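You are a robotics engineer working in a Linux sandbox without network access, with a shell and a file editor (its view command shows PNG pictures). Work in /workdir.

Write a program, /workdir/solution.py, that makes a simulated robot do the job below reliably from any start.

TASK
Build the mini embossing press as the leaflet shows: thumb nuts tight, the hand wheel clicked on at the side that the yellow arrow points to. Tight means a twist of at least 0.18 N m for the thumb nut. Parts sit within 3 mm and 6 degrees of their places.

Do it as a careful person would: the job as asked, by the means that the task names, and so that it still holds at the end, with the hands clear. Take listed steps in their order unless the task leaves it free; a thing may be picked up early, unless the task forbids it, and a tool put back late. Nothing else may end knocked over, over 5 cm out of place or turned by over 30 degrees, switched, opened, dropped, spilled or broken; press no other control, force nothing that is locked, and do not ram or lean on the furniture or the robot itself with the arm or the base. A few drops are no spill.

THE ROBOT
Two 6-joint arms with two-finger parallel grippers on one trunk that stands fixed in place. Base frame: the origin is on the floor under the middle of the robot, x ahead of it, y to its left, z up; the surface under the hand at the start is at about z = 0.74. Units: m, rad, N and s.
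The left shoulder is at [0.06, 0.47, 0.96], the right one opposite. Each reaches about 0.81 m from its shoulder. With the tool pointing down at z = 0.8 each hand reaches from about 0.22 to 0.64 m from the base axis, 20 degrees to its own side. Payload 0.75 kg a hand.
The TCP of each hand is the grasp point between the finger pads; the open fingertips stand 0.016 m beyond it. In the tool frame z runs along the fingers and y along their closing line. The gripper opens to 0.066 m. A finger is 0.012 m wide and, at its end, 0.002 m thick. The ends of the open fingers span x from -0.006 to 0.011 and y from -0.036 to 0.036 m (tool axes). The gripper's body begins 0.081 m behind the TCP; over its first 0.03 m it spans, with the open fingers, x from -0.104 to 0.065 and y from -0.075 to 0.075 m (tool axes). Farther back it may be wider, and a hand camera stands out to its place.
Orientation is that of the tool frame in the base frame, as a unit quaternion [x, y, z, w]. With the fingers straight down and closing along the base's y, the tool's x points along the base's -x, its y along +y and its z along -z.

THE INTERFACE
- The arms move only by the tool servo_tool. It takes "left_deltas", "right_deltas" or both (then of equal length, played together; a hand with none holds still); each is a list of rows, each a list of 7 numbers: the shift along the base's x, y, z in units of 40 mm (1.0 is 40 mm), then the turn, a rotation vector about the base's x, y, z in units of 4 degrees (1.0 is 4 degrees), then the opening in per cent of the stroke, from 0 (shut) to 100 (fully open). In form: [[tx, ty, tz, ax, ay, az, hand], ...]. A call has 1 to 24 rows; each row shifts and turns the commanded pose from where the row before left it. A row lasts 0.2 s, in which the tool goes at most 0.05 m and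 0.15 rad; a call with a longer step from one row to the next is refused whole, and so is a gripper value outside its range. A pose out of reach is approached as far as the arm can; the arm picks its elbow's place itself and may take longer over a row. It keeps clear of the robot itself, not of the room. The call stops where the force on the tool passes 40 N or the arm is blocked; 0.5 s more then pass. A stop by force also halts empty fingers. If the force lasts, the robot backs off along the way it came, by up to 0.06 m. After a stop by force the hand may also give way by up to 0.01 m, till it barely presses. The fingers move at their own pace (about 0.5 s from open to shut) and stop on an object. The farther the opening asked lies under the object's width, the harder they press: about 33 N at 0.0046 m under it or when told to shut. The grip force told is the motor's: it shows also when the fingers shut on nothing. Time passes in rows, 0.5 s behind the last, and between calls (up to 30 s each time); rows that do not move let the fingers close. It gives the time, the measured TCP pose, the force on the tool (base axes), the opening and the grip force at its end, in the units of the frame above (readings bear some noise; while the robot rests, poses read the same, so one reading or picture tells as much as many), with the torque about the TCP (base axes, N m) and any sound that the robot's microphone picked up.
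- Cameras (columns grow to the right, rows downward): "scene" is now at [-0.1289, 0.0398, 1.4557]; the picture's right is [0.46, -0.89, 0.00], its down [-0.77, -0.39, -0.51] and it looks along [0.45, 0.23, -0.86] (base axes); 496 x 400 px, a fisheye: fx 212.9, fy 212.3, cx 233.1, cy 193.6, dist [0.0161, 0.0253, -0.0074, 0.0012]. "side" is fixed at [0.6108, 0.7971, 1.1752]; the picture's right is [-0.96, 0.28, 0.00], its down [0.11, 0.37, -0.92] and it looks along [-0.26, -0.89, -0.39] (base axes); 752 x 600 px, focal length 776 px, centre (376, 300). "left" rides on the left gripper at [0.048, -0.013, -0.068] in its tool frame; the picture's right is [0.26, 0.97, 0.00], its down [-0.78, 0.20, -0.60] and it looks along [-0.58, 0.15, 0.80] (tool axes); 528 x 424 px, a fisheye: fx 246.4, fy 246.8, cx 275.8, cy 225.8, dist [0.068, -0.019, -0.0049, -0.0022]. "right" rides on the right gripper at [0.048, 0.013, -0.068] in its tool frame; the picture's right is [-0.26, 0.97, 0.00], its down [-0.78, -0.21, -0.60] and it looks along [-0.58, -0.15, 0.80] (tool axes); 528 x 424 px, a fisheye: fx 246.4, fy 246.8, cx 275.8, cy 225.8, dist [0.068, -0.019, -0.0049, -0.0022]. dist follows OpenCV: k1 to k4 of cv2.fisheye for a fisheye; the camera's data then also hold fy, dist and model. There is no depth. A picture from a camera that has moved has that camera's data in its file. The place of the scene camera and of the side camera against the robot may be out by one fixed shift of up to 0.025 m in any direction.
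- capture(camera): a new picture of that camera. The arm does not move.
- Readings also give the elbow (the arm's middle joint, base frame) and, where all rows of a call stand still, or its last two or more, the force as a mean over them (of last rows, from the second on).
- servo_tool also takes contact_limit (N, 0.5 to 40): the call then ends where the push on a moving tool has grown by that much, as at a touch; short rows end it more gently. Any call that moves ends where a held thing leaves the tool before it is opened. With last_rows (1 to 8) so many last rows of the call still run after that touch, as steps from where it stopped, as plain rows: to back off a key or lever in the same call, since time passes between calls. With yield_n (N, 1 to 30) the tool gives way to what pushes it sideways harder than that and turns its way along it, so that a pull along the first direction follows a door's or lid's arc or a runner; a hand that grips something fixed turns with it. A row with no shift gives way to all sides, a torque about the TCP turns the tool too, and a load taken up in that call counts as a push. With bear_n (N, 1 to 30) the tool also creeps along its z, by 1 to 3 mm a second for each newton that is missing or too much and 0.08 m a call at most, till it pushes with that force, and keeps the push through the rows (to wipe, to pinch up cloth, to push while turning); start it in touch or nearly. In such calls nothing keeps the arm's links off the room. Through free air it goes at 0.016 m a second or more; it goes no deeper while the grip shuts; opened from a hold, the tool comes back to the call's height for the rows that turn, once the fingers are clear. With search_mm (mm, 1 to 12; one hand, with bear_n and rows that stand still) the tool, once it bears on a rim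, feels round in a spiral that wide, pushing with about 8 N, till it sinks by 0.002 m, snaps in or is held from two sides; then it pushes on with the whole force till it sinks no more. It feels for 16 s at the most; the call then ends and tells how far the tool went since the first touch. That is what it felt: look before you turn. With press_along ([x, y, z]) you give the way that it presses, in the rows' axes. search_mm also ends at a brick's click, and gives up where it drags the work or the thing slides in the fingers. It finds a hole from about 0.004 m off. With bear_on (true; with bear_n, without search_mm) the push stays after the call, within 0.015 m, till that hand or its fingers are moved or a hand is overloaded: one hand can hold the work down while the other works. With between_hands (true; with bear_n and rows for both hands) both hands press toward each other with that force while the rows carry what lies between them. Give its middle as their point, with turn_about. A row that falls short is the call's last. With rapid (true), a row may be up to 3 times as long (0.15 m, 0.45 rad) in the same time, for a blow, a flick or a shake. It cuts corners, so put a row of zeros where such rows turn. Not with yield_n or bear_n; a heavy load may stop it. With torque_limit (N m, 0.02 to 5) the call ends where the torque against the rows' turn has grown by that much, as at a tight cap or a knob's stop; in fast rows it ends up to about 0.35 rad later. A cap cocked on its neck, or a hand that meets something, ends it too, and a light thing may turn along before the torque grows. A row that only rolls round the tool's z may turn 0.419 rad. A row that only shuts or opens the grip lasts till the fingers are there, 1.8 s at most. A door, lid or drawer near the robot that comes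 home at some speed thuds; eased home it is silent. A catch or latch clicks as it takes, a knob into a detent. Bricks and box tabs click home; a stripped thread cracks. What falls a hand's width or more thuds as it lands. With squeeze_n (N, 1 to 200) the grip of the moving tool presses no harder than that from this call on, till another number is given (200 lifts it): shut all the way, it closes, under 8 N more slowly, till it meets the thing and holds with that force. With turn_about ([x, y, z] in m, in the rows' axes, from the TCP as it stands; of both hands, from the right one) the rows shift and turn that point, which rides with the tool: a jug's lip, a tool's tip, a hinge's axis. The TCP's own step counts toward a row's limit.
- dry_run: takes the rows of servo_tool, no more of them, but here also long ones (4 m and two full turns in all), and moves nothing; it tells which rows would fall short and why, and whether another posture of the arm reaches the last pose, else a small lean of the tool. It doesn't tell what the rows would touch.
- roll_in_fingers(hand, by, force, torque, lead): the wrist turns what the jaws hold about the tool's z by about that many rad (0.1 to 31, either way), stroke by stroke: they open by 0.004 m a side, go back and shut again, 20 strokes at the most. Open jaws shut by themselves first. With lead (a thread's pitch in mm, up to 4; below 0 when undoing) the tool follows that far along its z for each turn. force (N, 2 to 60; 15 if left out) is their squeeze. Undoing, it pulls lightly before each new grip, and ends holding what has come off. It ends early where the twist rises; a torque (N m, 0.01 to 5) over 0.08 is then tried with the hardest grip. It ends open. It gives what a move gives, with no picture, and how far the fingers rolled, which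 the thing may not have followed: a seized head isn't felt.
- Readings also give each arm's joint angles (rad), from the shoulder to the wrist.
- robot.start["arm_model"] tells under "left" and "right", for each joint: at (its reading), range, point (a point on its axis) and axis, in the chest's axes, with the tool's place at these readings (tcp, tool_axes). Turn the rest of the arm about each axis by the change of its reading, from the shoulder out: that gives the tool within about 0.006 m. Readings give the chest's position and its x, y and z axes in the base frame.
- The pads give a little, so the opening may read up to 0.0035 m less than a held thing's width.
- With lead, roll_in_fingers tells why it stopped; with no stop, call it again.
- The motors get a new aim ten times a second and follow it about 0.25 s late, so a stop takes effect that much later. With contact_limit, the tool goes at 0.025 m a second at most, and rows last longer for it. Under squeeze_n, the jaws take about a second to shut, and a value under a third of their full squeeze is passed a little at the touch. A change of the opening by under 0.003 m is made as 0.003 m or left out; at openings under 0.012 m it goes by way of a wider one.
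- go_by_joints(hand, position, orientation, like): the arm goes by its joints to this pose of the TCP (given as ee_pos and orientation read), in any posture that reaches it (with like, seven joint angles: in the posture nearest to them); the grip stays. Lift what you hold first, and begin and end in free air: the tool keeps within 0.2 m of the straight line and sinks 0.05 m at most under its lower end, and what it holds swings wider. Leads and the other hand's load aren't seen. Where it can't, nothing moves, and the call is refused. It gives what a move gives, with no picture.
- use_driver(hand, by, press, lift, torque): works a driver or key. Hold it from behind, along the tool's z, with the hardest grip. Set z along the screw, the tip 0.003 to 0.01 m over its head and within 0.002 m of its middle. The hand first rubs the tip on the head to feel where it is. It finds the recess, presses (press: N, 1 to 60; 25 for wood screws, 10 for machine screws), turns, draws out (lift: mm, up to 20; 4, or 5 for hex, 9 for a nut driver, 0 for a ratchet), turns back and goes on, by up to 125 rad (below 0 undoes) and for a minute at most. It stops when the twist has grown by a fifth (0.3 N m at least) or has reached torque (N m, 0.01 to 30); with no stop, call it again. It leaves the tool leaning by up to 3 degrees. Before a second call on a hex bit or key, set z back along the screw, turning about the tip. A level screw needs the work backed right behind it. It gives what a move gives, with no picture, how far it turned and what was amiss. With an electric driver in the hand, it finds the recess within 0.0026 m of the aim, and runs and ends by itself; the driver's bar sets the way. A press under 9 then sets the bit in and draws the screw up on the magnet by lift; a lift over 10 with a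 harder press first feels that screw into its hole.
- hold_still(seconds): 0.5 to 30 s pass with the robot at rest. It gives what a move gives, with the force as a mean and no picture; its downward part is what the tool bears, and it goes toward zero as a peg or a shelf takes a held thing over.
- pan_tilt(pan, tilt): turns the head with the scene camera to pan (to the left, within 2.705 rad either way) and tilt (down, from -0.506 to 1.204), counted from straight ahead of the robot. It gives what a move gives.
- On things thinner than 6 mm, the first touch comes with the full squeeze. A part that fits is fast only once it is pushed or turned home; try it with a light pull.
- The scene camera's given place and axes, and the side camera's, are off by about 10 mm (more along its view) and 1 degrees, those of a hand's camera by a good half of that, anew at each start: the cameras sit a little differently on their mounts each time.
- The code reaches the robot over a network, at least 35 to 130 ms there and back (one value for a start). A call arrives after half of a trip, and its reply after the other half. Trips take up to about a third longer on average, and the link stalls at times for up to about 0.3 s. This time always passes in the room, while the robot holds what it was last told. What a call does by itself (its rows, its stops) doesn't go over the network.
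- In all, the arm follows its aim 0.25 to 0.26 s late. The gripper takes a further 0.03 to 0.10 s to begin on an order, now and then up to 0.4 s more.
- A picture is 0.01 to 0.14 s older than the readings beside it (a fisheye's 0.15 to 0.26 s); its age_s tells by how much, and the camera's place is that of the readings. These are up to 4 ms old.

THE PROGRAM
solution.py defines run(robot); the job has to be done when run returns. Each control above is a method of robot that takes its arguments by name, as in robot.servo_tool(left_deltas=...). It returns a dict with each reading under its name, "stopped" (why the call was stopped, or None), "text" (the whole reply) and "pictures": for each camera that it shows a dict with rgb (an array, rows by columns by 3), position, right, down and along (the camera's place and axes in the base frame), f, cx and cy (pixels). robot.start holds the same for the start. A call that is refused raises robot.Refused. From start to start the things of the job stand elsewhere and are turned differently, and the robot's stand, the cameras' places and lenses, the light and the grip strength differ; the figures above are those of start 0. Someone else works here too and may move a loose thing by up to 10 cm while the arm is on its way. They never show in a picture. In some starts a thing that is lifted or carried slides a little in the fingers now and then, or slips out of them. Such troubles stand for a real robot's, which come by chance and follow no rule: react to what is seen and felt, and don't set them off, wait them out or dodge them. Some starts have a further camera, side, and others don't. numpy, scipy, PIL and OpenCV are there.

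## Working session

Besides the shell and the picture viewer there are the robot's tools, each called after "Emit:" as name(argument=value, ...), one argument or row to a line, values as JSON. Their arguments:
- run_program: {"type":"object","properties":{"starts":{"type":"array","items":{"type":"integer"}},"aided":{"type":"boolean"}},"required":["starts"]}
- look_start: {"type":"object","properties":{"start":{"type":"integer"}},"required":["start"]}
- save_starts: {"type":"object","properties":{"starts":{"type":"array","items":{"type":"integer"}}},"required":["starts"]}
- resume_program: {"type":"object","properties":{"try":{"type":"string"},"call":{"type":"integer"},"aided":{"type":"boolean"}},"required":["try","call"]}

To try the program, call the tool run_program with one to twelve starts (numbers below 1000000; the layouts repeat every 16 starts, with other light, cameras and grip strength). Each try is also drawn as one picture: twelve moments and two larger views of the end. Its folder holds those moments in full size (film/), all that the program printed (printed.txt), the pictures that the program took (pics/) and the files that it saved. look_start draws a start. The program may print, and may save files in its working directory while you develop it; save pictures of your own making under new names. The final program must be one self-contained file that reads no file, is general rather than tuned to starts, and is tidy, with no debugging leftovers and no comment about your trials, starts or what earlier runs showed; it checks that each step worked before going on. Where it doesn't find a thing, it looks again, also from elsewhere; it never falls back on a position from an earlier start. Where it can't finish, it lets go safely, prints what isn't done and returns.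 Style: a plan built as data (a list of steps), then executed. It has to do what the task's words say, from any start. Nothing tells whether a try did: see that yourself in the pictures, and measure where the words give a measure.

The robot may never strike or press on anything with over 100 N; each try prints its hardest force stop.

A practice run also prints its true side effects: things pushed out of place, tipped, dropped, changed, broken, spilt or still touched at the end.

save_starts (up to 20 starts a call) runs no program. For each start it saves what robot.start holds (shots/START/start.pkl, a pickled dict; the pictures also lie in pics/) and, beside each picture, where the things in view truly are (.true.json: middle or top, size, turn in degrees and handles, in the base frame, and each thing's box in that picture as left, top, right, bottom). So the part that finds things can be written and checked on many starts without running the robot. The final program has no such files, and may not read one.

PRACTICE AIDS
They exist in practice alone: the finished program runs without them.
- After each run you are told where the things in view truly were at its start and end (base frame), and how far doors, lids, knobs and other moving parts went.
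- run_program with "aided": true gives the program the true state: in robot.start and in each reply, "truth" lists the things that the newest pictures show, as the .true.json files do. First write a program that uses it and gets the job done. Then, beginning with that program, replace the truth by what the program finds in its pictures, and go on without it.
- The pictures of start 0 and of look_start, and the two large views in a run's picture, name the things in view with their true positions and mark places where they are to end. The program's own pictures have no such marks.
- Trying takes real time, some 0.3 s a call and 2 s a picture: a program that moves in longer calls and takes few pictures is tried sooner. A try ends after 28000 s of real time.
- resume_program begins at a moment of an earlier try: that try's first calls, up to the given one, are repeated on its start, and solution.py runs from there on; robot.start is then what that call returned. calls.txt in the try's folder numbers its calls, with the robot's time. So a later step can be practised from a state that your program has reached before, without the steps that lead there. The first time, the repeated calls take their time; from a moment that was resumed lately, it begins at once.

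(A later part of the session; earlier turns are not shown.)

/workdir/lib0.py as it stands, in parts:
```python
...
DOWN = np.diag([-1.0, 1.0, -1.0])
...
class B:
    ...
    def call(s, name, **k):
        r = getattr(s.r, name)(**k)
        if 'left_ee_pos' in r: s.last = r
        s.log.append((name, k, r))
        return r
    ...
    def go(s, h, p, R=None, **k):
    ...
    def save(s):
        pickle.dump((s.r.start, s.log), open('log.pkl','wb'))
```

View /workdir/v/a.png

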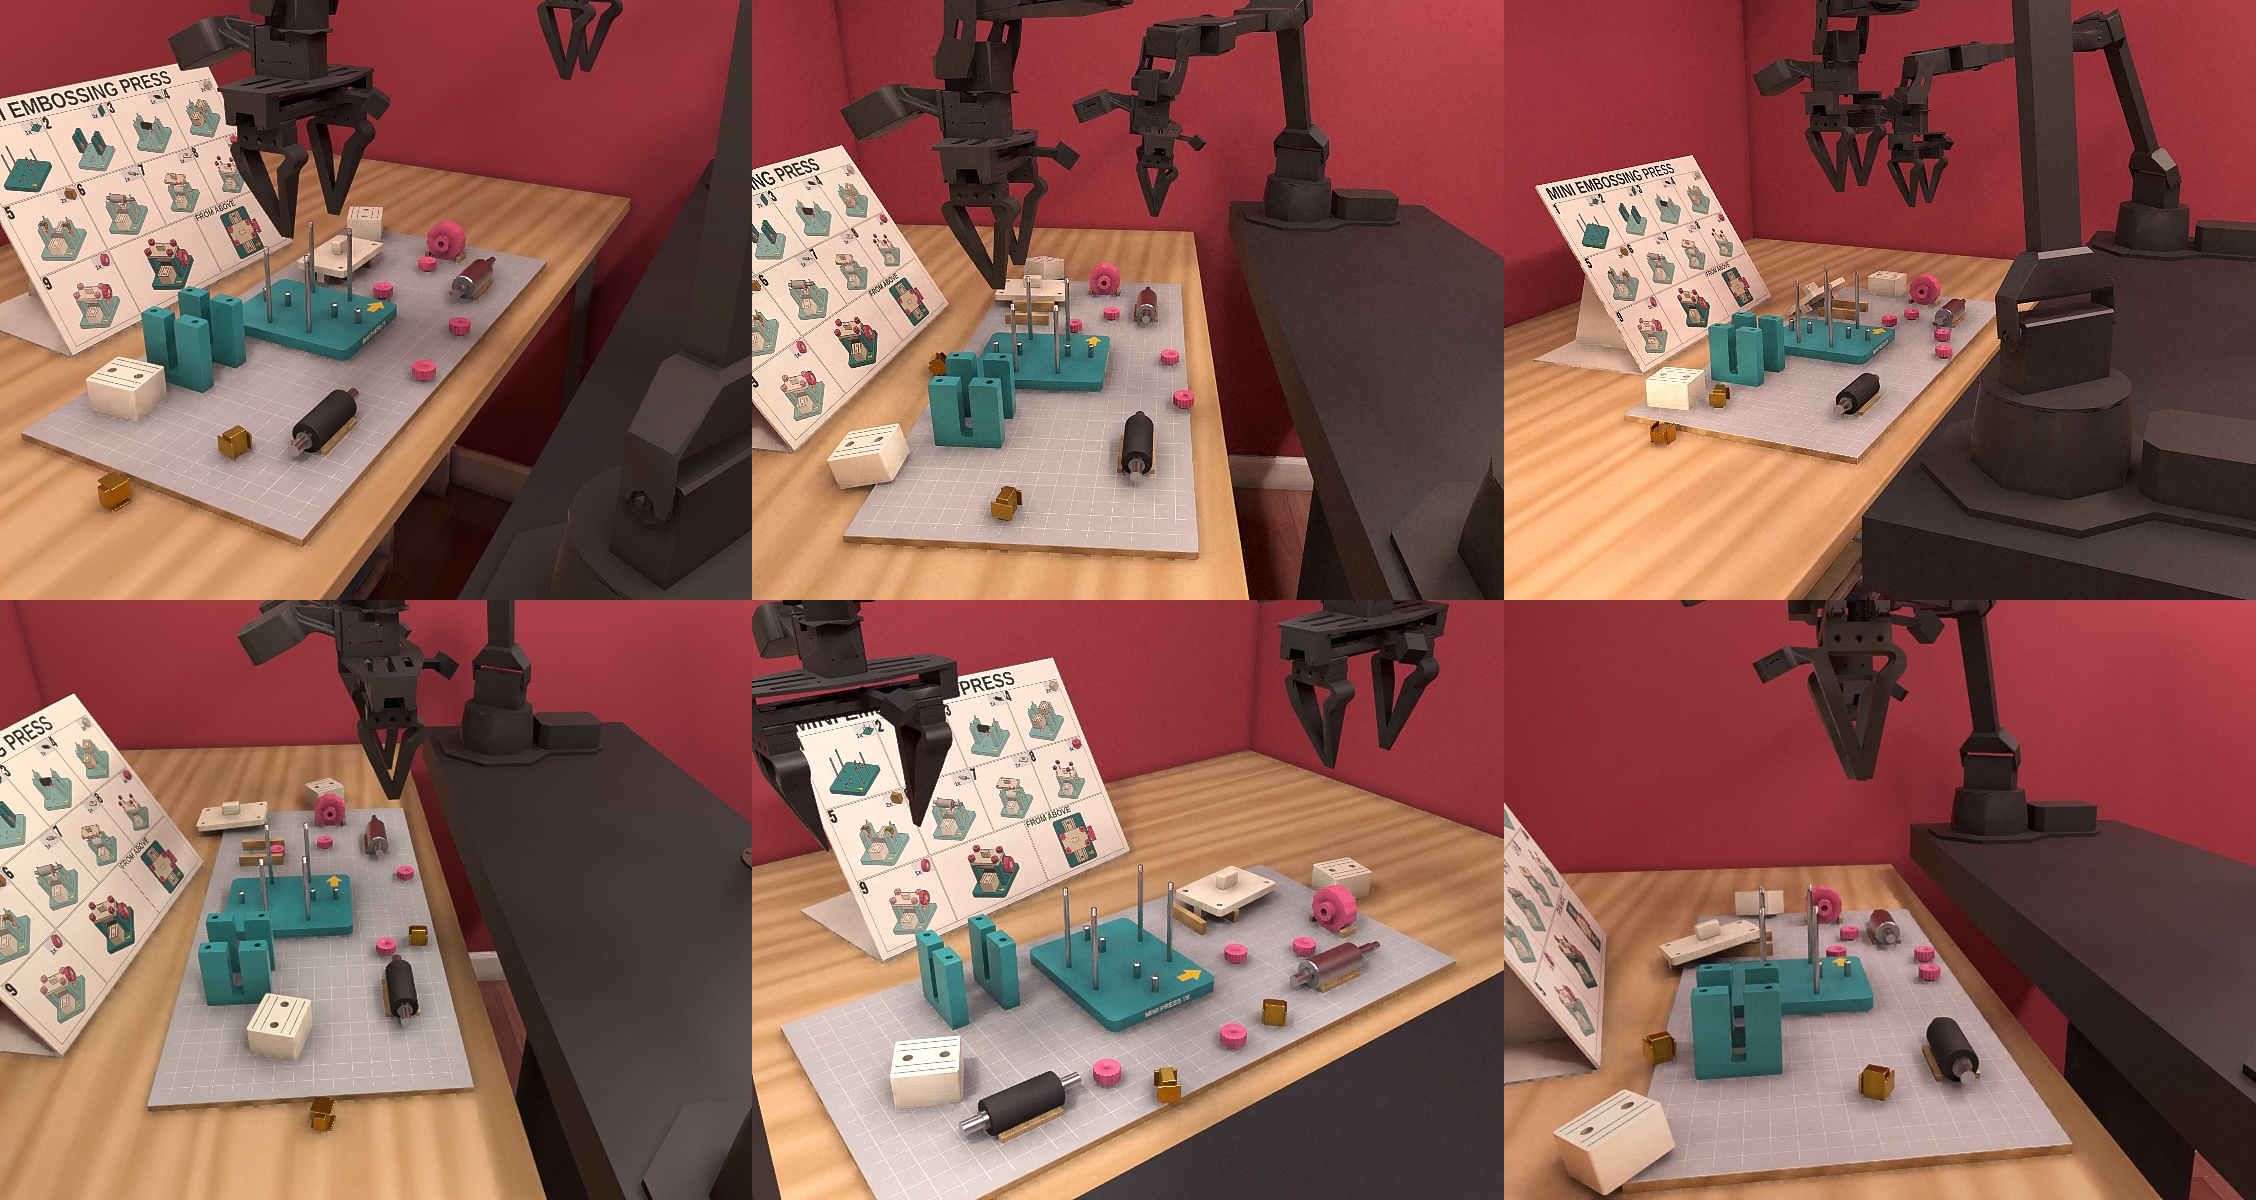

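```bash
cd /workdir; cat > kin0.py <<'EOF'
import numpy as np
from scipy.spatial.transform import Rotation as Rot
def rv(v): return Rot.from_rotvec(v).as_matrix()
class Kin:
    def __init__(s,start,h):
        m=start['arm_model'][h]; idx=[0,1,3,4,5,6]; s.idx=idx
        s.at=np.array(m['at'])[idx]; s.pt=np.array(m['point'])[idx]+start['chest position']; s.ax=np.array(m['axis'])[idx]; s.ax/=np.linalg.norm(s.ax,axis=1)[:,None]
        s.rng=np.array(m['range'])[idx]; s.tcp=np.array(m['tcp'])+start['chest position']; s.R=Rot.from_matrix(np.array(m['tool_axes']).T).as_matrix()
    def fk(s,q,jac=False):
        R=np.eye(3);t=np.zeros(3);A=[];P=[]
        for i in range(6):
            A.append(R@s.ax[i]);P.append(R@s.pt[i]+t)
            Q=rv(s.ax[i]*(q[i]-s.at[i])); t=R@(s.pt[i]-Q@s.pt[i])+t; R=R@Q
        p=R@s.tcp+t
        if jac:
            A=np.array(A);P=np.array(P)
            return p,R@s.R,np.vstack([np.cross(A,p-P).T,A.T]),P,A
        return p,R@s.R
    def ik(s,p,R,q):
        q=np.array(q,float)
        for _ in range(30):
            p0,R0,J,_,_=s.fk(q,True)
            e=np.r_[p-p0,Rot.from_matrix(R@R0.T).as_rotvec()]
            if np.abs(e).max()<1e-7: break
            q+=np.linalg.solve(J.T@J+1e-7*np.eye(6),J.T@e)
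        return q
EOF
python3 -c "
import pickle,numpy as np
from kin0 import *
np.set_printoptions(precision=5,suppress=True)
for s in (0,5):
  st=pickle.load(open(f'shots/{s}/start.pkl','rb'))
  for h in ('left','right'):
    k=Kin(st,h); p,R,J,P,A=k.fk(np.zeros(6),True); print(h,p,R,P,A,sep='\n')
st,log=pickle.load(open('runs/004_start10/log.pkl','rb'))
k=Kin(st,'left')
for n,a,r in log:
    if 'left_ee_pos' in r:
        p,R=k.fk(np.array(r['left_joint angles'])[k.idx]); print((p-r['left_ee_pos'])*1000, np.degrees(Rot.from_matrix(R@Rot.from_quat(r['left_orientation']).as_matrix().T).as_rotvec()))
"
cat lib0.py > solution.py; cat >> solution.py <<'EOF'
def run(robot):
    b = B(robot)
    r=b.go('right',[0.35,-0.35,1.0],DOWN)
    b.go('left',[0.45,0.15,0.95],DOWN)
    def mv(d,n=1,**k):
        r=b.call('servo_tool',left_deltas=[[d[0]/40/n,d[1]/40/n,d[2]/40/n]+[x/4/n for x in (d[3:] or [0,0,0])]+[100]]*n,**k)
        print(d,r['t'],r['left_ee_pos'],r['left_joint angles'],r['left_wrist_force'])
    for i in range(4): mv([0,0,0])
    r=b.call('hold_still',seconds=3); print(r['left_ee_pos'])
    for ax in range(6):
        for sg,n in ((1,8),(-1,16),(1,8)):
            for i in range(n):
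                d=[0]*6; d[ax]=sg*(2 if ax<3 else 0.5); mv(d)
    b.save()
EOF
```

```text
left
[0.11935 0.46998 1.7598 ]
[[ 1.       0.00085 -0.00075]
 [-0.00085  1.       0.00009]
 [ 0.00075 -0.00009  1.     ]]
[[0.0599  0.47    0.9121 ]
 [0.0599  0.47    0.9601 ]
 [0.11944 0.47002 1.26009]
 [0.11939 0.46997 1.46004]
 [0.11941 0.46996 1.56007]
 [0.1194  0.46999 1.66478]]
[[ 0.       0.      -1.     ]
 [ 0.00006  1.       0.     ]
 [ 0.00006  1.       0.     ]
 [ 0.00007 -0.00003 -1.     ]
 [ 0.00001  1.      -0.00005]
 [ 0.00004 -0.00006 -1.     ]]
right
[ 0.11924 -0.47     1.75985]
[[ 1.      -0.00097 -0.00087]
 [ 0.00097  1.      -0.00009]
 [ 0.00087  0.00009  1.     ]]
[[ 0.0599  -0.47     0.912  ]
 [ 0.0599  -0.47     0.9601 ]
 [ 0.1194  -0.46999  1.26003]
 [ 0.11934 -0.47003  1.46006]
 [ 0.11931 -0.47002  1.56012]
 [ 0.1193  -0.46998  1.66493]]
[[ 0.       0.       1.     ]
 [-0.00011  1.       0.     ]
 [-0.00011  1.       0.     ]
 [-0.00002 -0.00003  1.     ]
 [-0.00022  1.       0.00005]
 [-0.00008 -0.00006  1.     ]]
left
[0.11941 0.4697  1.75978]
[[ 1.       0.00091 -0.00096]
 [-0.00091  1.      -0.00007]
 [ 0.00096  0.00008  1.     ]]
[[0.06    0.4697  0.9121 ]
 [0.06    0.4697  0.9601 ]
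 [0.11957 0.46969 1.26006]
 [0.11951 0.46966 1.46006]
 [0.11953 0.46969 1.56006]
 [0.11951 0.46971 1.66477]]
[[ 0.       0.      -1.     ]
 [ 0.00002  1.       0.     ]
 [ 0.00002  1.       0.     ]
 [ 0.00012  0.00008 -1.     ]
 [ 0.00005  1.       0.00001]
 [ 0.00016  0.00008 -1.     ]]
right
[ 0.11951 -0.47029  1.75985]
[[ 1.      -0.00079 -0.00086]
 [ 0.00079  1.      -0.00001]
 [ 0.00086  0.00001  1.     ]]
[[ 0.06    -0.4703   0.912  ]
 [ 0.06    -0.4703   0.9601 ]
 [ 0.11954 -0.4703   1.26012]
 [ 0.11952 -0.47029  1.46008]
 [ 0.11953 -0.4703   1.56012]
 [ 0.11953 -0.47031  1.66484]]
[[ 0.       0.       1.     ]
 [-0.00002  1.       0.     ]
 [-0.00002  1.       0.     ]
 [-0.00002 -0.00003  1.     ]
 [-0.00002  1.      -0.     ]
 [-0.00007 -0.00004  1.     ]]
[-0.18074  0.05499  0.04987] [0.06753 0.03705 0.04465]
[-0.50916 -0.28772  0.45995] [-0.05235 -0.05686  0.05234]
[-0.62567 -0.29182 -0.4583 ] [ 0.02909  0.05095 -0.06105]
[-0.48554 -0.37573  0.49867] [ 0.05551 -0.09955 -0.05954]
[ 0.05623 -0.01377  0.14037] [ 0.01159 -0.05176  0.09391]
[0.19583 0.42686 0.10745] [-0.01905  0.0114   0.09992]
[-0.45684 -0.76325  0.39308] [-0.08041  0.05408 -0.03919]
[-0.04393  0.54046  0.5073 ] [-0.06214  0.06488  0.02742]
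[-0.30128  0.05116 -0.25892] [0.01309 0.12703 0.07012]
[-0.02346 -0.02577  0.10312] [-0.01912  0.03014 -0.05283]
[-0.26288  0.02742 -0.26889] [-0.06301  0.06304  0.07126]
[-0.13244  0.55403  0.39126] [0.01531 0.03776 0.11922]
[-0.03038  0.56338  0.37152] [ 0.09528  0.14325 -0.04292]
[-0.06575  0.11195  0.29617] [0.03452 0.06303 0.09323]
[0.13425 0.01195 0.29617] [ 0.03549  0.06307 -0.02136]
[ 0.2419  -0.04966  0.91945] [-0.00848 -0.04276 -0.02135]
[-0.13009  0.04654  0.32364] [ 0.03558 -0.05152 -0.02139]
[-0.03009  0.14654  0.32364] [ 0.03558 -0.05152 -0.02139]
[-0.03009  0.04654  0.32364] [ 0.03558 -0.05152 -0.02139]
[0.06991 0.04654 0.32364] [ 0.03558 -0.05152 -0.02139]
```

Emit:
run_program(
  starts=[10],
)

```text
start 10: the program ran to its end; ended at 157 s after 199 calls; force stops 0; side effects: none; picture: runs/005_start10/film.png
truly, at the start (base frame, m): side frame middle [0.485, 0.155, 0.788], turned -90.0 degrees; bearing block middle [0.373, 0.271, 0.761], turned 150.0 degrees; feed bed middle [0.567, 0.332, 0.765], turned 130.0 degrees; side frame middle [0.485, 0.213, 0.788], turned -90.0 degrees; bearing block middle [0.556, 0.18, 0.761], turned -151.0 degrees; feed bed middle [0.468, -0.307, 0.765], turned -116.0 degrees; rubber roller middle [0.299, 0.225, 0.765], turned 4.0 degrees; steel roller middle [0.299, -0.166, 0.765], turned 4.0 degrees; top bridge middle [0.529, -0.109, 0.772], turned -160.0 degrees; thumb nut middle [0.272, 0.012, 0.756], turned 41.0 degrees; thumb nut middle [0.264, -0.054, 0.756], turned 9.0 degrees; thumb nut middle [0.373, -0.071, 0.756], turned -147.0 degrees; thumb nut middle [0.347, -0.155, 0.756], turned -113.0 degrees; hand wheel middle [0.375, -0.239, 0.775], turned 14.0 degrees; press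 base middle [0.435, 0.03, 0.805], turned -90.0 degrees; grey project board middle [0.4, 0.03, 0.753], turned -90.0 degrees
truly, at the end (base frame, m): side frame middle [0.485, 0.155, 0.788], turned -90.0 degrees; bearing block middle [0.373, 0.271, 0.761], turned 150.0 degrees; feed bed middle [0.567, 0.332, 0.765], turned 130.0 degrees; side frame middle [0.485, 0.213, 0.788], turned -90.0 degrees; bearing block middle [0.556, 0.18, 0.761], turned -151.0 degrees; feed bed middle [0.468, -0.307, 0.765], turned -116.0 degrees; rubber roller middle [0.299, 0.225, 0.765], turned 4.0 degrees; steel roller middle [0.299, -0.166, 0.765], turned 4.0 degrees; top bridge middle [0.529, -0.109, 0.772], turned -160.0 degrees; thumb nut middle [0.272, 0.012, 0.756], turned 41.0 degrees; thumb nut middle [0.264, -0.054, 0.756], turned 9.0 degrees; thumb nut middle [0.373, -0.071, 0.756], turned -147.0 degrees; thumb nut middle [0.347, -0.155, 0.756], turned -113.0 degrees; hand wheel middle [0.375, -0.239, 0.775], turned 14.0 degrees; press base middle [0.435, 0.03, 0.805], turned -90.0 degrees; grey project board middle [0.4, 0.03, 0.753], turned -90.0 degrees
8] [-5.3, 4.8, -0.1]
[0, 0, 0, 0, 0, -0.5] 141.8 [0.449, 0.1506, 0.949] [0.691, 0.543, 0.0, 1.152, -0.007, 1.45, 0.731] [-5.6, 5.1, -0.7]
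[0, 0, 0, 0, 0, -0.5] 142.6 [0.4488, 0.1505, 0.949] [0.689, 0.543, 0.0, 1.152, -0.007, 1.45, 0.719] [-5.9, 4.3, -0.1]
[0, 0, 0, 0, 0, -0.5] 143.3 [0.4488, 0.1505, 0.949] [0.689, 0.545, 0.0, 1.152, -0.007, 1.45, 0.71] [-3.3, 2.0, 0.1]
[0, 0, 0, 0, 0, -0.5] 144.1 [0.4489, 0.1505, 0.9489] [0.689, 0.545, 0.0, 1.152, -0.007, 1.449, 0.702] [-2.3, 1.9, 0.6]
[0, 0, 0, 0, 0, -0.5] 144.8 [0.4489, 0.1505, 0.9489] [0.689, 0.545, 0.0, 1.152, -0.007, 1.449, 0.693] [-2.1, 1.1, 1.1]
[0, 0, 0, 0, 0, -0.5] 145.6 [0.4489, 0.1505, 0.9488] [0.689, 0.545, 0.0, 1.152, -0.007, 1.449, 0.686] [-6.7, 3.4, -0.3]
[0, 0, 0, 0, 0, -0.5] 146.4 [0.449, 0.1505, 0.9488] [0.689, 0.545, 0.0, 1.15, -0.007, 1.449, 0.679] [-4.3, 2.4, -0.5]
[0, 0, 0, 0, 0, -0.5] 147.1 [0.449, 0.1505, 0.9488] [0.689, 0.545, 0.0, 1.15, -0.005, 1.449, 0.667] [-5.1, 3.6, -0.2]
[0, 0, 0, 0, 0, -0.5] 147.9 [0.4491, 0.1504, 0.9487] [0.689, 0.545, 0.0, 1.15, -0.005, 1.449, 0.656] [-3.1, 2.3, 1.0]
[0, 0, 0, 0, 0, -0.5] 148.6 [0.4493, 0.1503, 0.9487] [0.689, 0.545, 0.0, 1.15, -0.005, 1.449, 0.649] [2.9, -3.1, 2.5]
[0, 0, 0, 0, 0, -0.5] 149.4 [0.4495, 0.1502, 0.9485] [0.689, 0.545, 0.0, 1.15, -0.005, 1.447, 0.642] [3.3, -3.0, 2.5]
[0, 0, 0, 0, 0, -0.5] 150.2 [0.4496, 0.1501, 0.9484] [0.689, 0.545, 0.0, 1.15, -0.005, 1.447, 0.634] [3.4, -2.5, 3.0]
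[0, 0, 0, 0, 0, -0.5] 150.9 [0.4495, 0.1501, 0.9483] [0.689, 0.545, 0.0, 1.152, -0.005, 1.447, 0.625] [0.0, -1.2, 1.8]
[0, 0, 0, 0, 0, 0.5] 151.7 [0.4495, 0.1502, 0.9482] [0.689, 0.545, 0.0, 1.152, -0.005, 1.447, 0.625] [1.3, -0.6, 1.5]
[0, 0, 0, 0, 0, 0.5] 152.4 [0.4495, 0.1502, 0.9481] [0.689, 0.545, 0.0, 1.152, -0.005, 1.445, 0.632] [-1.4, 1.5, 0.5]
[0, 0, 0, 0, 0, 0.5] 153.2 [0.4495, 0.1502, 0.9481] [0.689, 0.545, 0.0, 1.152, -0.005, 1.445, 0.641] [-1.4, 1.3, 0.3]
[0, 0, 0, 0, 0, 0.5] 153.9 [0.4495, 0.1502, 0.948] [0.689, 0.546, 0.0, 1.152, -0.005, 1.447, 0.653] [1.5, -0.6, 1.4]
[0, 0, 0, 0, 0, 0.5] 154.7 [0.4495, 0.1502, 0.948] [0.689, 0.546, 0.0, 1.152, -0.005, 1.445, 0.656] [1.2, -1.1, 1.0]
[0, 0, 0, 0, 0, 0.5] 155.4 [0.4497, 0.1504, 0.9478] [0.689, 0.546, 0.0, 1.152, -0.005, 1.445, 0.668] [1.3, -0.6, 1.9]
[0, 0, 0, 0, 0, 0.5] 156.2 [0.4497, 0.1505, 0.9477] [0.689, 0.546, 0.0, 1.152, -0.005, 1.445, 0.672] [-0.3, -0.6, 1.6]
[0, 0, 0, 0, 0, 0.5] 156.9 [0.4497, 0.1505, 0.9476] [0.689, 0.546, 0.0, 1.152, -0.005, 1.445, 0.686] [1.2, -0.6, 2.2]
```

```bash
cd /workdir; head -110 runs/005_start10/printed.txt
```

```text
go right [ 0.35 -0.35  1.  ] -> [ 0.35   -0.3482  1.0024] err [0.  1.8 2.4] rot [ 0.3  0.6 -0.1] None [8.2, 4.0, 1.3] []
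go left [0.45 0.15 0.95] -> [0.4482 0.1514 0.949 ] err [-1.8  1.4 -1. ] rot [0.2 0.  0. ] None [-7.2, 6.1, -2.1] []
[0, 0, 0] 5.1 [0.4487, 0.151, 0.9493] [0.688, 0.541, 0.0, 1.155, -0.002, 1.447, 0.688] [-8.4, 6.3, -1.7]
[0, 0, 0] 5.8 [0.4487, 0.151, 0.9493] [0.688, 0.541, 0.0, 1.155, -0.002, 1.447, 0.688] [-8.4, 7.1, -2.4]
[0, 0, 0] 6.6 [0.4488, 0.1508, 0.9494] [0.688, 0.541, 0.0, 1.155, -0.002, 1.447, 0.688] [-7.5, 6.0, -1.9]
[0, 0, 0] 7.4 [0.4488, 0.1507, 0.9494] [0.688, 0.541, 0.0, 1.154, -0.002, 1.447, 0.688] [-6.9, 5.5, -2.4]
[0.449, 0.1506, 0.9495]
[2, 0, 0, 0, 0, 0] 11.7 [0.4496, 0.1503, 0.9492] [0.688, 0.546, 0.0, 1.147, -0.002, 1.45, 0.688] [-9.3, 7.1, -1.8]
[2, 0, 0, 0, 0, 0] 12.4 [0.4518, 0.1501, 0.9488] [0.686, 0.553, 0.0, 1.136, -0.002, 1.454, 0.688] [-8.2, 7.5, -2.0]
[2, 0, 0, 0, 0, 0] 13.2 [0.454, 0.1501, 0.9489] [0.682, 0.56, 0.0, 1.124, -0.002, 1.459, 0.686] [-8.2, 7.2, -1.7]
[2, 0, 0, 0, 0, 0] 13.9 [0.4561, 0.1497, 0.9488] [0.681, 0.567, 0.0, 1.112, -0.002, 1.463, 0.684] [-8.9, 6.9, -0.6]
[2, 0, 0, 0, 0, 0] 14.7 [0.4579, 0.1495, 0.9484] [0.679, 0.574, 0.0, 1.103, -0.002, 1.468, 0.682] [-9.3, 7.2, -2.4]
[2, 0, 0, 0, 0, 0] 15.4 [0.4605, 0.1504, 0.9492] [0.675, 0.578, 0.0, 1.091, -0.002, 1.473, 0.679] [-9.6, 6.7, -1.9]
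[2, 0, 0, 0, 0, 0] 16.2 [0.4625, 0.15, 0.9483] [0.672, 0.588, 0.0, 1.079, -0.002, 1.477, 0.675] [-9.3, 7.1, -2.7]
[2, 0, 0, 0, 0, 0] 16.9 [0.4642, 0.1501, 0.948] [0.67, 0.593, 0.0, 1.07, -0.002, 1.482, 0.674] [-8.9, 7.0, -2.4]
[-2, 0, 0, 0, 0, 0] 17.7 [0.4642, 0.1501, 0.9481] [0.67, 0.593, 0.0, 1.068, -0.002, 1.484, 0.674] [-1.9, 0.8, 0.5]
[-2, 0, 0, 0, 0, 0] 18.5 [0.4629, 0.1511, 0.9459] [0.67, 0.593, 0.0, 1.075, -0.002, 1.482, 0.674] [5.9, -3.2, 2.4]
[-2, 0, 0, 0, 0, 0] 19.2 [0.4608, 0.1514, 0.941] [0.672, 0.595, 0.0, 1.091, -0.002, 1.475, 0.675] [8.5, -6.3, 1.3]
[-2, 0, 0, 0, 0, 0] 20.0 [0.4594, 0.1519, 0.9389] [0.674, 0.595, 0.0, 1.098, -0.002, 1.471, 0.677] [10.4, -8.6, 1.7]
[-2, 0, 0, 0, 0, 0] 20.7 [0.4572, 0.1513, 0.936] [0.677, 0.593, 0.0, 1.11, -0.002, 1.466, 0.679] [12.0, -8.7, 0.7]
[-2, 0, 0, 0, 0, 0] 21.5 [0.4551, 0.1518, 0.9368] [0.679, 0.586, 0.0, 1.119, -0.002, 1.464, 0.681] [12.0, -9.3, 1.7]
[-2, 0, 0, 0, 0, 0] 22.2 [0.4527, 0.1512, 0.9364] [0.682, 0.581, 0.0, 1.131, -0.002, 1.457, 0.684] [12.8, -9.4, 1.7]
[-2, 0, 0, 0, 0, 0] 23.0 [0.4511, 0.1517, 0.9365] [0.684, 0.574, 0.0, 1.141, -0.002, 1.454, 0.686] [11.5, -9.1, 0.9]
[-2, 0, 0, 0, 0, 0] 23.8 [0.4488, 0.1513, 0.9366] [0.688, 0.567, 0.0, 1.152, -0.002, 1.45, 0.689] [11.8, -8.8, 0.5]
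[-2, 0, 0, 0, 0, 0] 24.5 [0.4472, 0.1516, 0.9366] [0.689, 0.562, 0.0, 1.162, -0.002, 1.445, 0.691] [11.9, -9.4, 1.0]
[-2, 0, 0, 0, 0, 0] 25.3 [0.4456, 0.1511, 0.9377] [0.693, 0.555, 0.0, 1.169, -0.002, 1.442, 0.695] [12.1, -9.2, 0.1]
[-2, 0, 0, 0, 0, 0] 26.0 [0.4433, 0.1512, 0.9378] [0.695, 0.55, 0.0, 1.18, -0.002, 1.44, 0.698] [12.0, -9.0, -0.5]
[-2, 0, 0, 0, 0, 0] 26.8 [0.4413, 0.1513, 0.9377] [0.696, 0.543, 0.0, 1.19, -0.002, 1.435, 0.702] [11.1, -9.2, -0.1]
[-2, 0, 0, 0, 0, 0] 27.5 [0.4395, 0.1516, 0.9376] [0.7, 0.538, 0.0, 1.201, -0.002, 1.429, 0.703] [11.3, -9.5, 1.4]
[-2, 0, 0, 0, 0, 0] 28.3 [0.4364, 0.1512, 0.9372] [0.703, 0.531, 0.0, 1.215, -0.002, 1.424, 0.707] [11.8, -9.2, 0.4]
[-2, 0, 0, 0, 0, 0] 29.1 [0.4346, 0.152, 0.9375] [0.705, 0.524, 0.0, 1.225, -0.002, 1.421, 0.709] [11.1, -9.3, 0.6]
[2, 0, 0, 0, 0, 0] 29.8 [0.4345, 0.152, 0.9376] [0.705, 0.524, 0.0, 1.225, -0.002, 1.421, 0.709] [3.7, -2.9, -1.9]
[2, 0, 0, 0, 0, 0] 30.6 [0.4355, 0.1513, 0.9392] [0.705, 0.522, 0.0, 1.22, -0.002, 1.419, 0.709] [-1.4, 0.2, -3.6]
[2, 0, 0, 0, 0, 0] 31.3 [0.4377, 0.1498, 0.9432] [0.703, 0.522, 0.0, 1.208, -0.002, 1.426, 0.709] [-4.2, 3.5, -3.8]
[2, 0, 0, 0, 0, 0] 32.1 [0.4394, 0.1505, 0.9456] [0.702, 0.522, 0.0, 1.201, -0.002, 1.428, 0.705] [-5.8, 4.0, -2.4]
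[2, 0, 0, 0, 0, 0] 32.8 [0.4417, 0.1503, 0.9489] [0.698, 0.522, 0.0, 1.19, -0.002, 1.433, 0.702] [-7.2, 6.6, -1.4]
[2, 0, 0, 0, 0, 0] 33.6 [0.4434, 0.15, 0.9484] [0.696, 0.527, 0.0, 1.18, -0.002, 1.435, 0.7] [-9.1, 6.7, -1.3]
[2, 0, 0, 0, 0, 0] 34.3 [0.4457, 0.1496, 0.9488] [0.695, 0.534, 0.0, 1.168, -0.002, 1.442, 0.698] [-9.2, 5.9, -1.8]
[2, 0, 0, 0, 0, 0] 35.1 [0.448, 0.1506, 0.9484] [0.689, 0.539, 0.0, 1.159, -0.002, 1.443, 0.693] [-8.4, 6.9, -1.5]
[0, 2, 0, 0, 0, 0] 35.9 [0.4491, 0.1517, 0.9485] [0.688, 0.541, 0.0, 1.159, -0.002, 1.445, 0.689] [-4.1, 2.3, -0.7]
[0, 2, 0, 0, 0, 0] 36.6 [0.4499, 0.1525, 0.9488] [0.684, 0.541, 0.0, 1.157, -0.002, 1.445, 0.688] [2.0, -2.1, 1.7]
[0, 2, 0, 0, 0, 0] 37.4 [0.4493, 0.1547, 0.9459] [0.682, 0.541, 0.0, 1.166, -0.002, 1.445, 0.684] [6.1, -5.0, 1.1]
[0, 2, 0, 0, 0, 0] 38.2 [0.4496, 0.157, 0.9435] [0.677, 0.541, 0.0, 1.175, -0.002, 1.44, 0.681] [7.5, -5.7, 1.5]
[0, 2, 0, 0, 0, 0] 38.9 [0.4486, 0.1586, 0.9407] [0.677, 0.541, 0.0, 1.185, -0.002, 1.438, 0.679] [10.3, -7.6, 1.1]
[0, 2, 0, 0, 0, 0] 39.7 [0.4489, 0.1617, 0.9374] [0.672, 0.541, 0.0, 1.196, -0.002, 1.433, 0.675] [11.4, -7.8, -0.2]
[0, 2, 0, 0, 0, 0] 40.4 [0.4494, 0.1634, 0.9371] [0.668, 0.539, 0.0, 1.199, -0.002, 1.429, 0.672] [11.8, -9.4, -0.4]
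[0, 2, 0, 0, 0, 0] 41.3 [0.4491, 0.1651, 0.9378] [0.665, 0.534, 0.0, 1.204, -0.002, 1.429, 0.67] [10.6, -9.2, 1.6]
[0, -2, 0, 0, 0, 0] 42.0 [0.4486, 0.1657, 0.9375] [0.665, 0.532, 0.0, 1.21, -0.002, 1.426, 0.668] [4.8, -4.5, -2.0]
[0, -2, 0, 0, 0, 0] 42.8 [0.4496, 0.1649, 0.9391] [0.665, 0.531, 0.0, 1.204, -0.002, 1.428, 0.67] [-1.1, 1.1, -3.8]
[0, -2, 0, 0, 0, 0] 43.5 [0.4495, 0.1622, 0.9415] [0.67, 0.531, 0.0, 1.197, -0.002, 1.429, 0.674] [-2.3, 2.2, -3.6]
[0, -2, 0, 0, 0, 0] 44.3 [0.4493, 0.1604, 0.9438] [0.674, 0.531, 0.0, 1.19, -0.002, 1.433, 0.675] [-5.1, 4.5, -2.9]
[0, -2, 0, 0, 0, 0] 45.0 [0.4497, 0.1584, 0.946] [0.675, 0.531, 0.0, 1.183, -0.002, 1.435, 0.679] [-6.7, 4.6, -1.8]
[0, -2, 0, 0, 0, 0] 45.8 [0.4498, 0.1563, 0.949] [0.679, 0.531, 0.0, 1.173, -0.002, 1.438, 0.681] [-8.4, 7.4, -2.9]
[0, -2, 0, 0, 0, 0] 46.6 [0.45, 0.1541, 0.9488] [0.681, 0.538, 0.0, 1.164, -0.002, 1.442, 0.684] [-7.4, 7.3, -2.4]
[0, -2, 0, 0, 0, 0] 47.3 [0.4502, 0.1519, 0.9484] [0.686, 0.543, 0.0, 1.154, -0.002, 1.445, 0.688] [-8.6, 7.6, -2.1]
[0, -2, 0, 0, 0, 0] 48.1 [0.4496, 0.1499, 0.9496] [0.688, 0.546, 0.0, 1.147, -0.002, 1.45, 0.691] [-9.1, 7.1, -2.1]
[0, -2, 0, 0, 0, 0] 48.8 [0.4501, 0.1482, 0.9483] [0.691, 0.553, 0.0, 1.138, -0.002, 1.452, 0.693] [-8.3, 7.3, -1.9]
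[0, -2, 0, 0, 0, 0] 49.6 [0.4504, 0.1465, 0.9487] [0.693, 0.559, 0.0, 1.127, -0.002, 1.457, 0.695] [-8.1, 6.9, -2.1]
[0, -2, 0, 0, 0, 0] 50.3 [0.4499, 0.1449, 0.9482] [0.696, 0.56, 0.0, 1.126, -0.002, 1.457, 0.698] [-9.2, 7.5, -2.1]
[0, -2, 0, 0, 0, 0] 51.1 [0.4502, 0.142, 0.948] [0.7, 0.569, 0.0, 1.112, -0.002, 1.463, 0.703] [-9.6, 7.2, -2.6]
[0, -2, 0, 0, 0, 0] 51.9 [0.4497, 0.1402, 0.9487] [0.703, 0.571, 0.0, 1.105, -0.002, 1.466, 0.707] [-8.9, 8.1, -1.7]
[0, -2, 0, 0, 0, 0] 52.6 [0.4496, 0.138, 0.9482] [0.707, 0.576, 0.0, 1.1, -0.002, 1.468, 0.709] [-8.4, 8.8, -2.6]
[0, -2, 0, 0, 0, 0] 53.4 [0.45, 0.1362, 0.9488] [0.709, 0.583, 0.0, 1.084, -0.002, 1.475, 0.712] [-9.5, 7.8, -2.0]
[0, 2, 0, 0, 0, 0] 54.1 [0.4501, 0.1361, 0.9484] [0.709, 0.585, 0.0, 1.084, -0.002, 1.477, 0.712] [-5.7, 5.5, -1.0]
[0, 2, 0, 0, 0, 0] 54.9 [0.449, 0.1368, 0.9465] [0.709, 0.585, 0.0, 1.089, -0.002, 1.477, 0.712] [4.4, -3.9, 1.9]
[0, 2, 0, 0, 0, 0] 55.6 [0.4488, 0.1387, 0.9435] [0.707, 0.586, 0.0, 1.098, -0.002, 1.471, 0.71] [6.5, -5.5, 1.6]
[0, 2, 0, 0, 0, 0] 56.4 [0.4492, 0.1413, 0.9401] [0.702, 0.586, 0.0, 1.11, -0.002, 1.466, 0.707] [9.4, -7.7, 1.3]
[0, 2, 0, 0, 0, 0] 57.2 [0.4492, 0.143, 0.9386] [0.7, 0.586, 0.0, 1.115, -0.002, 1.464, 0.703] [11.1, -9.2, 0.9]
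[0, 2, 0, 0, 0, 0] 58.0 [0.4483, 0.1453, 0.9369] [0.698, 0.583, 0.0, 1.127, -0.002, 1.461, 0.702] [11.7, -10.2, 0.4]
[0, 2, 0, 0, 0, 0] 58.8 [0.4482, 0.147, 0.9369] [0.695, 0.576, 0.0, 1.136, -0.002, 1.456, 0.698] [11.3, -9.5, 1.0]
[0, 2, 0, 0, 0, 0] 59.6 [0.4489, 0.149, 0.9368] [0.691, 0.574, 0.0, 1.141, -0.002, 1.454, 0.695] [11.3, -9.6, 0.7]
[0, 0, 2, 0, 0, 0] 60.4 [0.4487, 0.1496, 0.9373] [0.689, 0.571, 0.0, 1.147, -0.002, 1.452, 0.693] [6.5, -5.4, -3.5]
[0, 0, 2, 0, 0, 0] 61.1 [0.4481, 0.1503, 0.9382] [0.689, 0.569, 0.0, 1.145, -0.002, 1.459, 0.693] [1.3, -2.1, -4.6]
[0, 0, 2, 0, 0, 0] 61.9 [0.4485, 0.1502, 0.9412] [0.689, 0.569, 0.0, 1.136, -0.002, 1.466, 0.693] [2.3, -1.0, -4.7]
[0, 0, 2, 0, 0, 0] 62.6 [0.4482, 0.1505, 0.9417] [0.689, 0.569, 0.0, 1.134, -0.002, 1.47, 0.693] [1.8, -0.9, -5.1]
[0, 0, 2, 0, 0, 0] 63.4 [0.4479, 0.1507, 0.9432] [0.689, 0.565, 0.0, 1.134, -0.002, 1.473, 0.693] [2.6, -1.2, -4.9]
[0, 0, 2, 0, 0, 0] 64.2 [0.4481, 0.1507, 0.9461] [0.689, 0.565, 0.0, 1.126, -0.002, 1.484, 0.693] [2.4, -1.0, -4.7]
[0, 0, 2, 0, 0, 0] 64.9 [0.4485, 0.1502, 0.9483] [0.689, 0.564, 0.0, 1.119, -0.002, 1.489, 0.693] [0.1, -1.2, -4.4]
[0, 0, 2, 0, 0, 0] 65.7 [0.4484, 0.1504, 0.9496] [0.689, 0.564, 0.0, 1.115, -0.002, 1.492, 0.693] [1.4, -0.9, -5.3]
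[0, 0, -2, 0, 0, 0] 66.4 [0.4485, 0.1503, 0.9499] [0.689, 0.564, 0.0, 1.114, -0.002, 1.492, 0.693] [7.1, -5.5, -1.6]
[0, 0, -2, 0, 0, 0] 67.2 [0.4489, 0.1498, 0.9502] [0.689, 0.564, 0.0, 1.114, -0.002, 1.491, 0.693] [9.1, -6.9, 0.3]
[0, 0, -2, 0, 0, 0] 67.9 [0.4498, 0.1496, 0.9502] [0.689, 0.564, 0.0, 1.114, -0.002, 1.485, 0.693] [8.3, -7.3, 1.6]
[0, 0, -2, 0, 0, 0] 68.7 [0.4495, 0.1495, 0.9484] [0.689, 0.564, 0.0, 1.121, -0.002, 1.48, 0.693] [8.5, -8.7, 1.2]
[0, 0, -2, 0, 0, 0] 69.4 [0.4495, 0.1494, 0.9468] [0.689, 0.564, 0.0, 1.126, -0.002, 1.473, 0.693] [8.6, -6.9, 1.5]
[0, 0, -2, 0, 0, 0] 70.2 [0.4496, 0.1497, 0.9452] [0.689, 0.564, 0.0, 1.131, -0.002, 1.466, 0.693] [9.7, -8.2, 1.7]
[0, 0, -2, 0, 0, 0] 71.0 [0.4494, 0.1497, 0.9434] [0.689, 0.564, 0.0, 1.138, -0.002, 1.461, 0.693] [8.0, -7.1, 1.2]
[0, 0, -2, 0, 0, 0] 71.7 [0.4493, 0.1498, 0.9412] [0.689, 0.564, 0.0, 1.145, -0.002, 1.454, 0.693] [7.9, -5.9, 1.0]
[0, 0, -2, 0, 0, 0] 72.5 [0.4492, 0.1499, 0.9398] [0.689, 0.564, 0.0, 1.15, -0.003, 1.447, 0.693] [9.0, -6.1, 0.5]
[0, 0, -2, 0, 0, 0] 73.2 [0.4496, 0.1496, 0.9398] [0.689, 0.564, 0.0, 1.15, -0.003, 1.445, 0.693] [5.1, -5.5, 1.9]
[0, 0, -2, 0, 0, 0] 74.2 [0.4493, 0.15, 0.9376] [0.689, 0.564, 0.0, 1.157, -0.003, 1.436, 0.693] [6.5, -6.0, 2.6]
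[0, 0, -2, 0, 0, 0] 74.9 [0.4491, 0.1501, 0.9354] [0.689, 0.564, 0.0, 1.164, -0.003, 1.429, 0.693] [6.6, -5.2, 1.3]
[0, 0, -2, 0, 0, 0] 75.7 [0.4492, 0.15, 0.9344] [0.689, 0.564, 0.0, 1.168, -0.003, 1.424, 0.693] [3.3, -3.1, 1.1]
[0, 0, -2, 0, 0, 0] 76.4 [0.449, 0.1502, 0.9322] [0.689, 0.564, 0.0, 1.175, -0.003, 1.417, 0.693] [5.6, -5.6, 1.1]
[0, 0, -2, 0, 0, 0] 77.2 [0.4494, 0.1499, 0.9313] [0.689, 0.564, 0.0, 1.178, -0.003, 1.412, 0.693] [6.4, -4.5, 1.2]
[0, 0, -2, 0, 0, 0] 77.9 [0.4492, 0.1502, 0.9295] [0.689, 0.564, 0.0, 1.183, -0.003, 1.407, 0.693] [2.3, -1.5, 0.1]
[0, 0, 2, 0, 0, 0] 78.8 [0.4492, 0.1503, 0.9295] [0.689, 0.564, 0.0, 1.185, -0.003, 1.407, 0.693] [-0.9, 0.8, -0.8]
[0, 0, 2, 0, 0, 0] 79.5 [0.4489, 0.1505, 0.9297] [0.689, 0.562, 0.0, 1.183, -0.003, 1.408, 0.693] [0.1, -0.6, -2.2]
[0, 0, 2, 0, 0, 0] 80.3 [0.4482, 0.1509, 0.9305] [0.689, 0.562, 0.0, 1.182, -0.003, 1.414, 0.693] [-1.6, 2.7, -2.9]
[0, 0, 2, 0, 0, 0] 81.0 [0.4479, 0.1512, 0.9315] [0.689, 0.562, 0.0, 1.18, -0.003, 1.421, 0.693] [-1.7, 1.3, -3.3]
[0, 0, 2, 0, 0, 0] 81.8 [0.4477, 0.1514, 0.9328] [0.689, 0.562, 0.0, 1.175, -0.003, 1.426, 0.693] [-1.9, 1.3, -4.3]
[0, 0, 2, 0, 0, 0] 82.5 [0.4483, 0.151, 0.9352] [0.689, 0.562, 0.0, 1.168, -0.003, 1.433, 0.693] [-1.6, 0.8, -3.2]
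[0, 0, 2, 0, 0, 0] 83.3 [0.4478, 0.1516, 0.9357] [0.689, 0.56, 0.0, 1.168, -0.003, 1.436, 0.693] [0.0, 0.8, -4.9]
[0, 0, 2, 0, 0, 0] 84.0 [0.4483, 0.1512, 0.9385] [0.689, 0.56, 0.0, 1.157, -0.003, 1.445, 0.693] [-0.8, 1.8, -3.4]
[0, 0, 0, 0.5, 0, 0] 84.8 [0.4488, 0.1515, 0.939] [0.689, 0.56, 0.0, 1.157, -0.005, 1.445, 0.693] [-3.0, 3.5, -2.9]
[0, 0, 0, 0.5, 0, 0] 85.6 [0.4496, 0.1523, 0.9441] [0.689, 0.56, 0.0, 1.141, -0.014, 1.463, 0.695] [-5.9, 4.9, -2.8]
[0, 0, 0, 0.5, 0, 0] 86.3 [0.45, 0.1518, 0.9457] [0.693, 0.56, 0.0, 1.136, -0.021, 1.466, 0.696] [-3.1, 3.3, -1.4]
[0, 0, 0, 0.5, 0, 0] 87.1 [0.4494, 0.1518, 0.9484] [0.695, 0.56, 0.0, 1.127, -0.024, 1.478, 0.7] [-8.5, 7.0, -1.9]
[0, 0, 0, 0.5, 0, 0] 87.8 [0.45, 0.1515, 0.9494] [0.696, 0.562, 0.0, 1.119, -0.03, 1.485, 0.703] [-8.5, 7.1, -1.5]
[0, 0, 0, 0.5, 0, 0] 88.8 [0.4496, 0.1511, 0.9492] [0.703, 0.569, 0.0, 1.108, -0.042, 1.497, 0.709] [-9.3, 7.3, -1.6]
[0, 0, 0, 0.5, 0, 0] 89.5 [0.45, 0.1517, 0.9492] [0.703, 0.571, 0.0, 1.105, -0.045, 1.503, 0.709] [-3.3, 5.1, -0.7]
```

```bash
cd /workdir; cat > plot.py <<'EOF'
import numpy as np, cv2
def plots(series,out,cols=3,w=600,h=300):
    rows=(len(series)+cols-1)//cols; W=np.full((rows*h,cols*w,3),255,np.uint8)
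    C=[(200,0,0),(0,0,200),(0,150,0),(0,150,200),(150,0,150),(0,0,0)]
    for i,(title,curves) in enumerate(series):
        X=np.concatenate([np.asarray(c[0],float) for c in curves]);Y=np.concatenate([np.asarray(c[1],float) for c in curves])
        x0,x1,y0,y1=X.min(),X.max()+1e-12,Y.min(),Y.max()+1e-12
        ox,oy=(i%cols)*w,(i//cols)*h
        f=lambda x,y:(int(ox+40+(x-x0)/(x1-x0)*(w-50)),int(oy+h-20-(y-y0)/(y1-y0)*(h-45)))
        if y0<0<y1: cv2.line(W,f(x0,0),f(x1,0),(200,200,200))
        if x0<0<x1: cv2.line(W,f(0,y0),f(0,y1),(200,200,200))
        for k,c in enumerate(curves):
            P=[f(a,b) for a,b in zip(c[0],c[1])]
            for p in P: cv2.circle(W,p,2,C[k%6],-1)
            if len(c)>2: cv2.polylines(W,[np.array(P)],False,C[k%6])
        cv2.putText(W,f'{title} x[{x0:.4g},{x1:.4g}] y[{y0:.4g},{y1:.4g}]',(ox+5,oy+15),0,0.45,(0,0,0))
    cv2.imwrite(out,W)
EOF
python3 -c "
import pickle,numpy as np
from kin0 import *
from plot import *
st,log=pickle.load(open('runs/005_start10/log.pkl','rb'))
k=Kin(st,'left')
p=np.array(st['left_ee_pos']);R=Rot.from_quat(st['left_orientation']).as_matrix()
D=[];T=[];Q=[]
for n,a,r in log:
    for row in a.get('left_deltas',[]):
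        p=p+np.array(row[:3])*.04; R=rv(np.radians(row[3:6])*4)@R
    q=np.array(r['left_joint angles'])[k.idx]
    qm=k.ik(np.array(r['left_ee_pos']),Rot.from_quat(r['left_orientation']).as_matrix(),q)
    qc=k.ik(p,R,q); J=k.fk(qm,True)[2]
    D.append(qc-qm);T.append(J.T@np.r_[r['left_wrist_force'],r['left_moment']]);Q.append(qm)
D=np.array(D);T=np.array(T);Q=np.array(Q)
plots([(f'j{j} cmd-meas',[(np.arange(len(D)),D[:,j],1)]) for j in range(6)]+[(f'j{j} tau vs d',[(D[:,j],T[:,j])]) for j in range(6)],'v/a.png')
"

```

```text
(no output)
```

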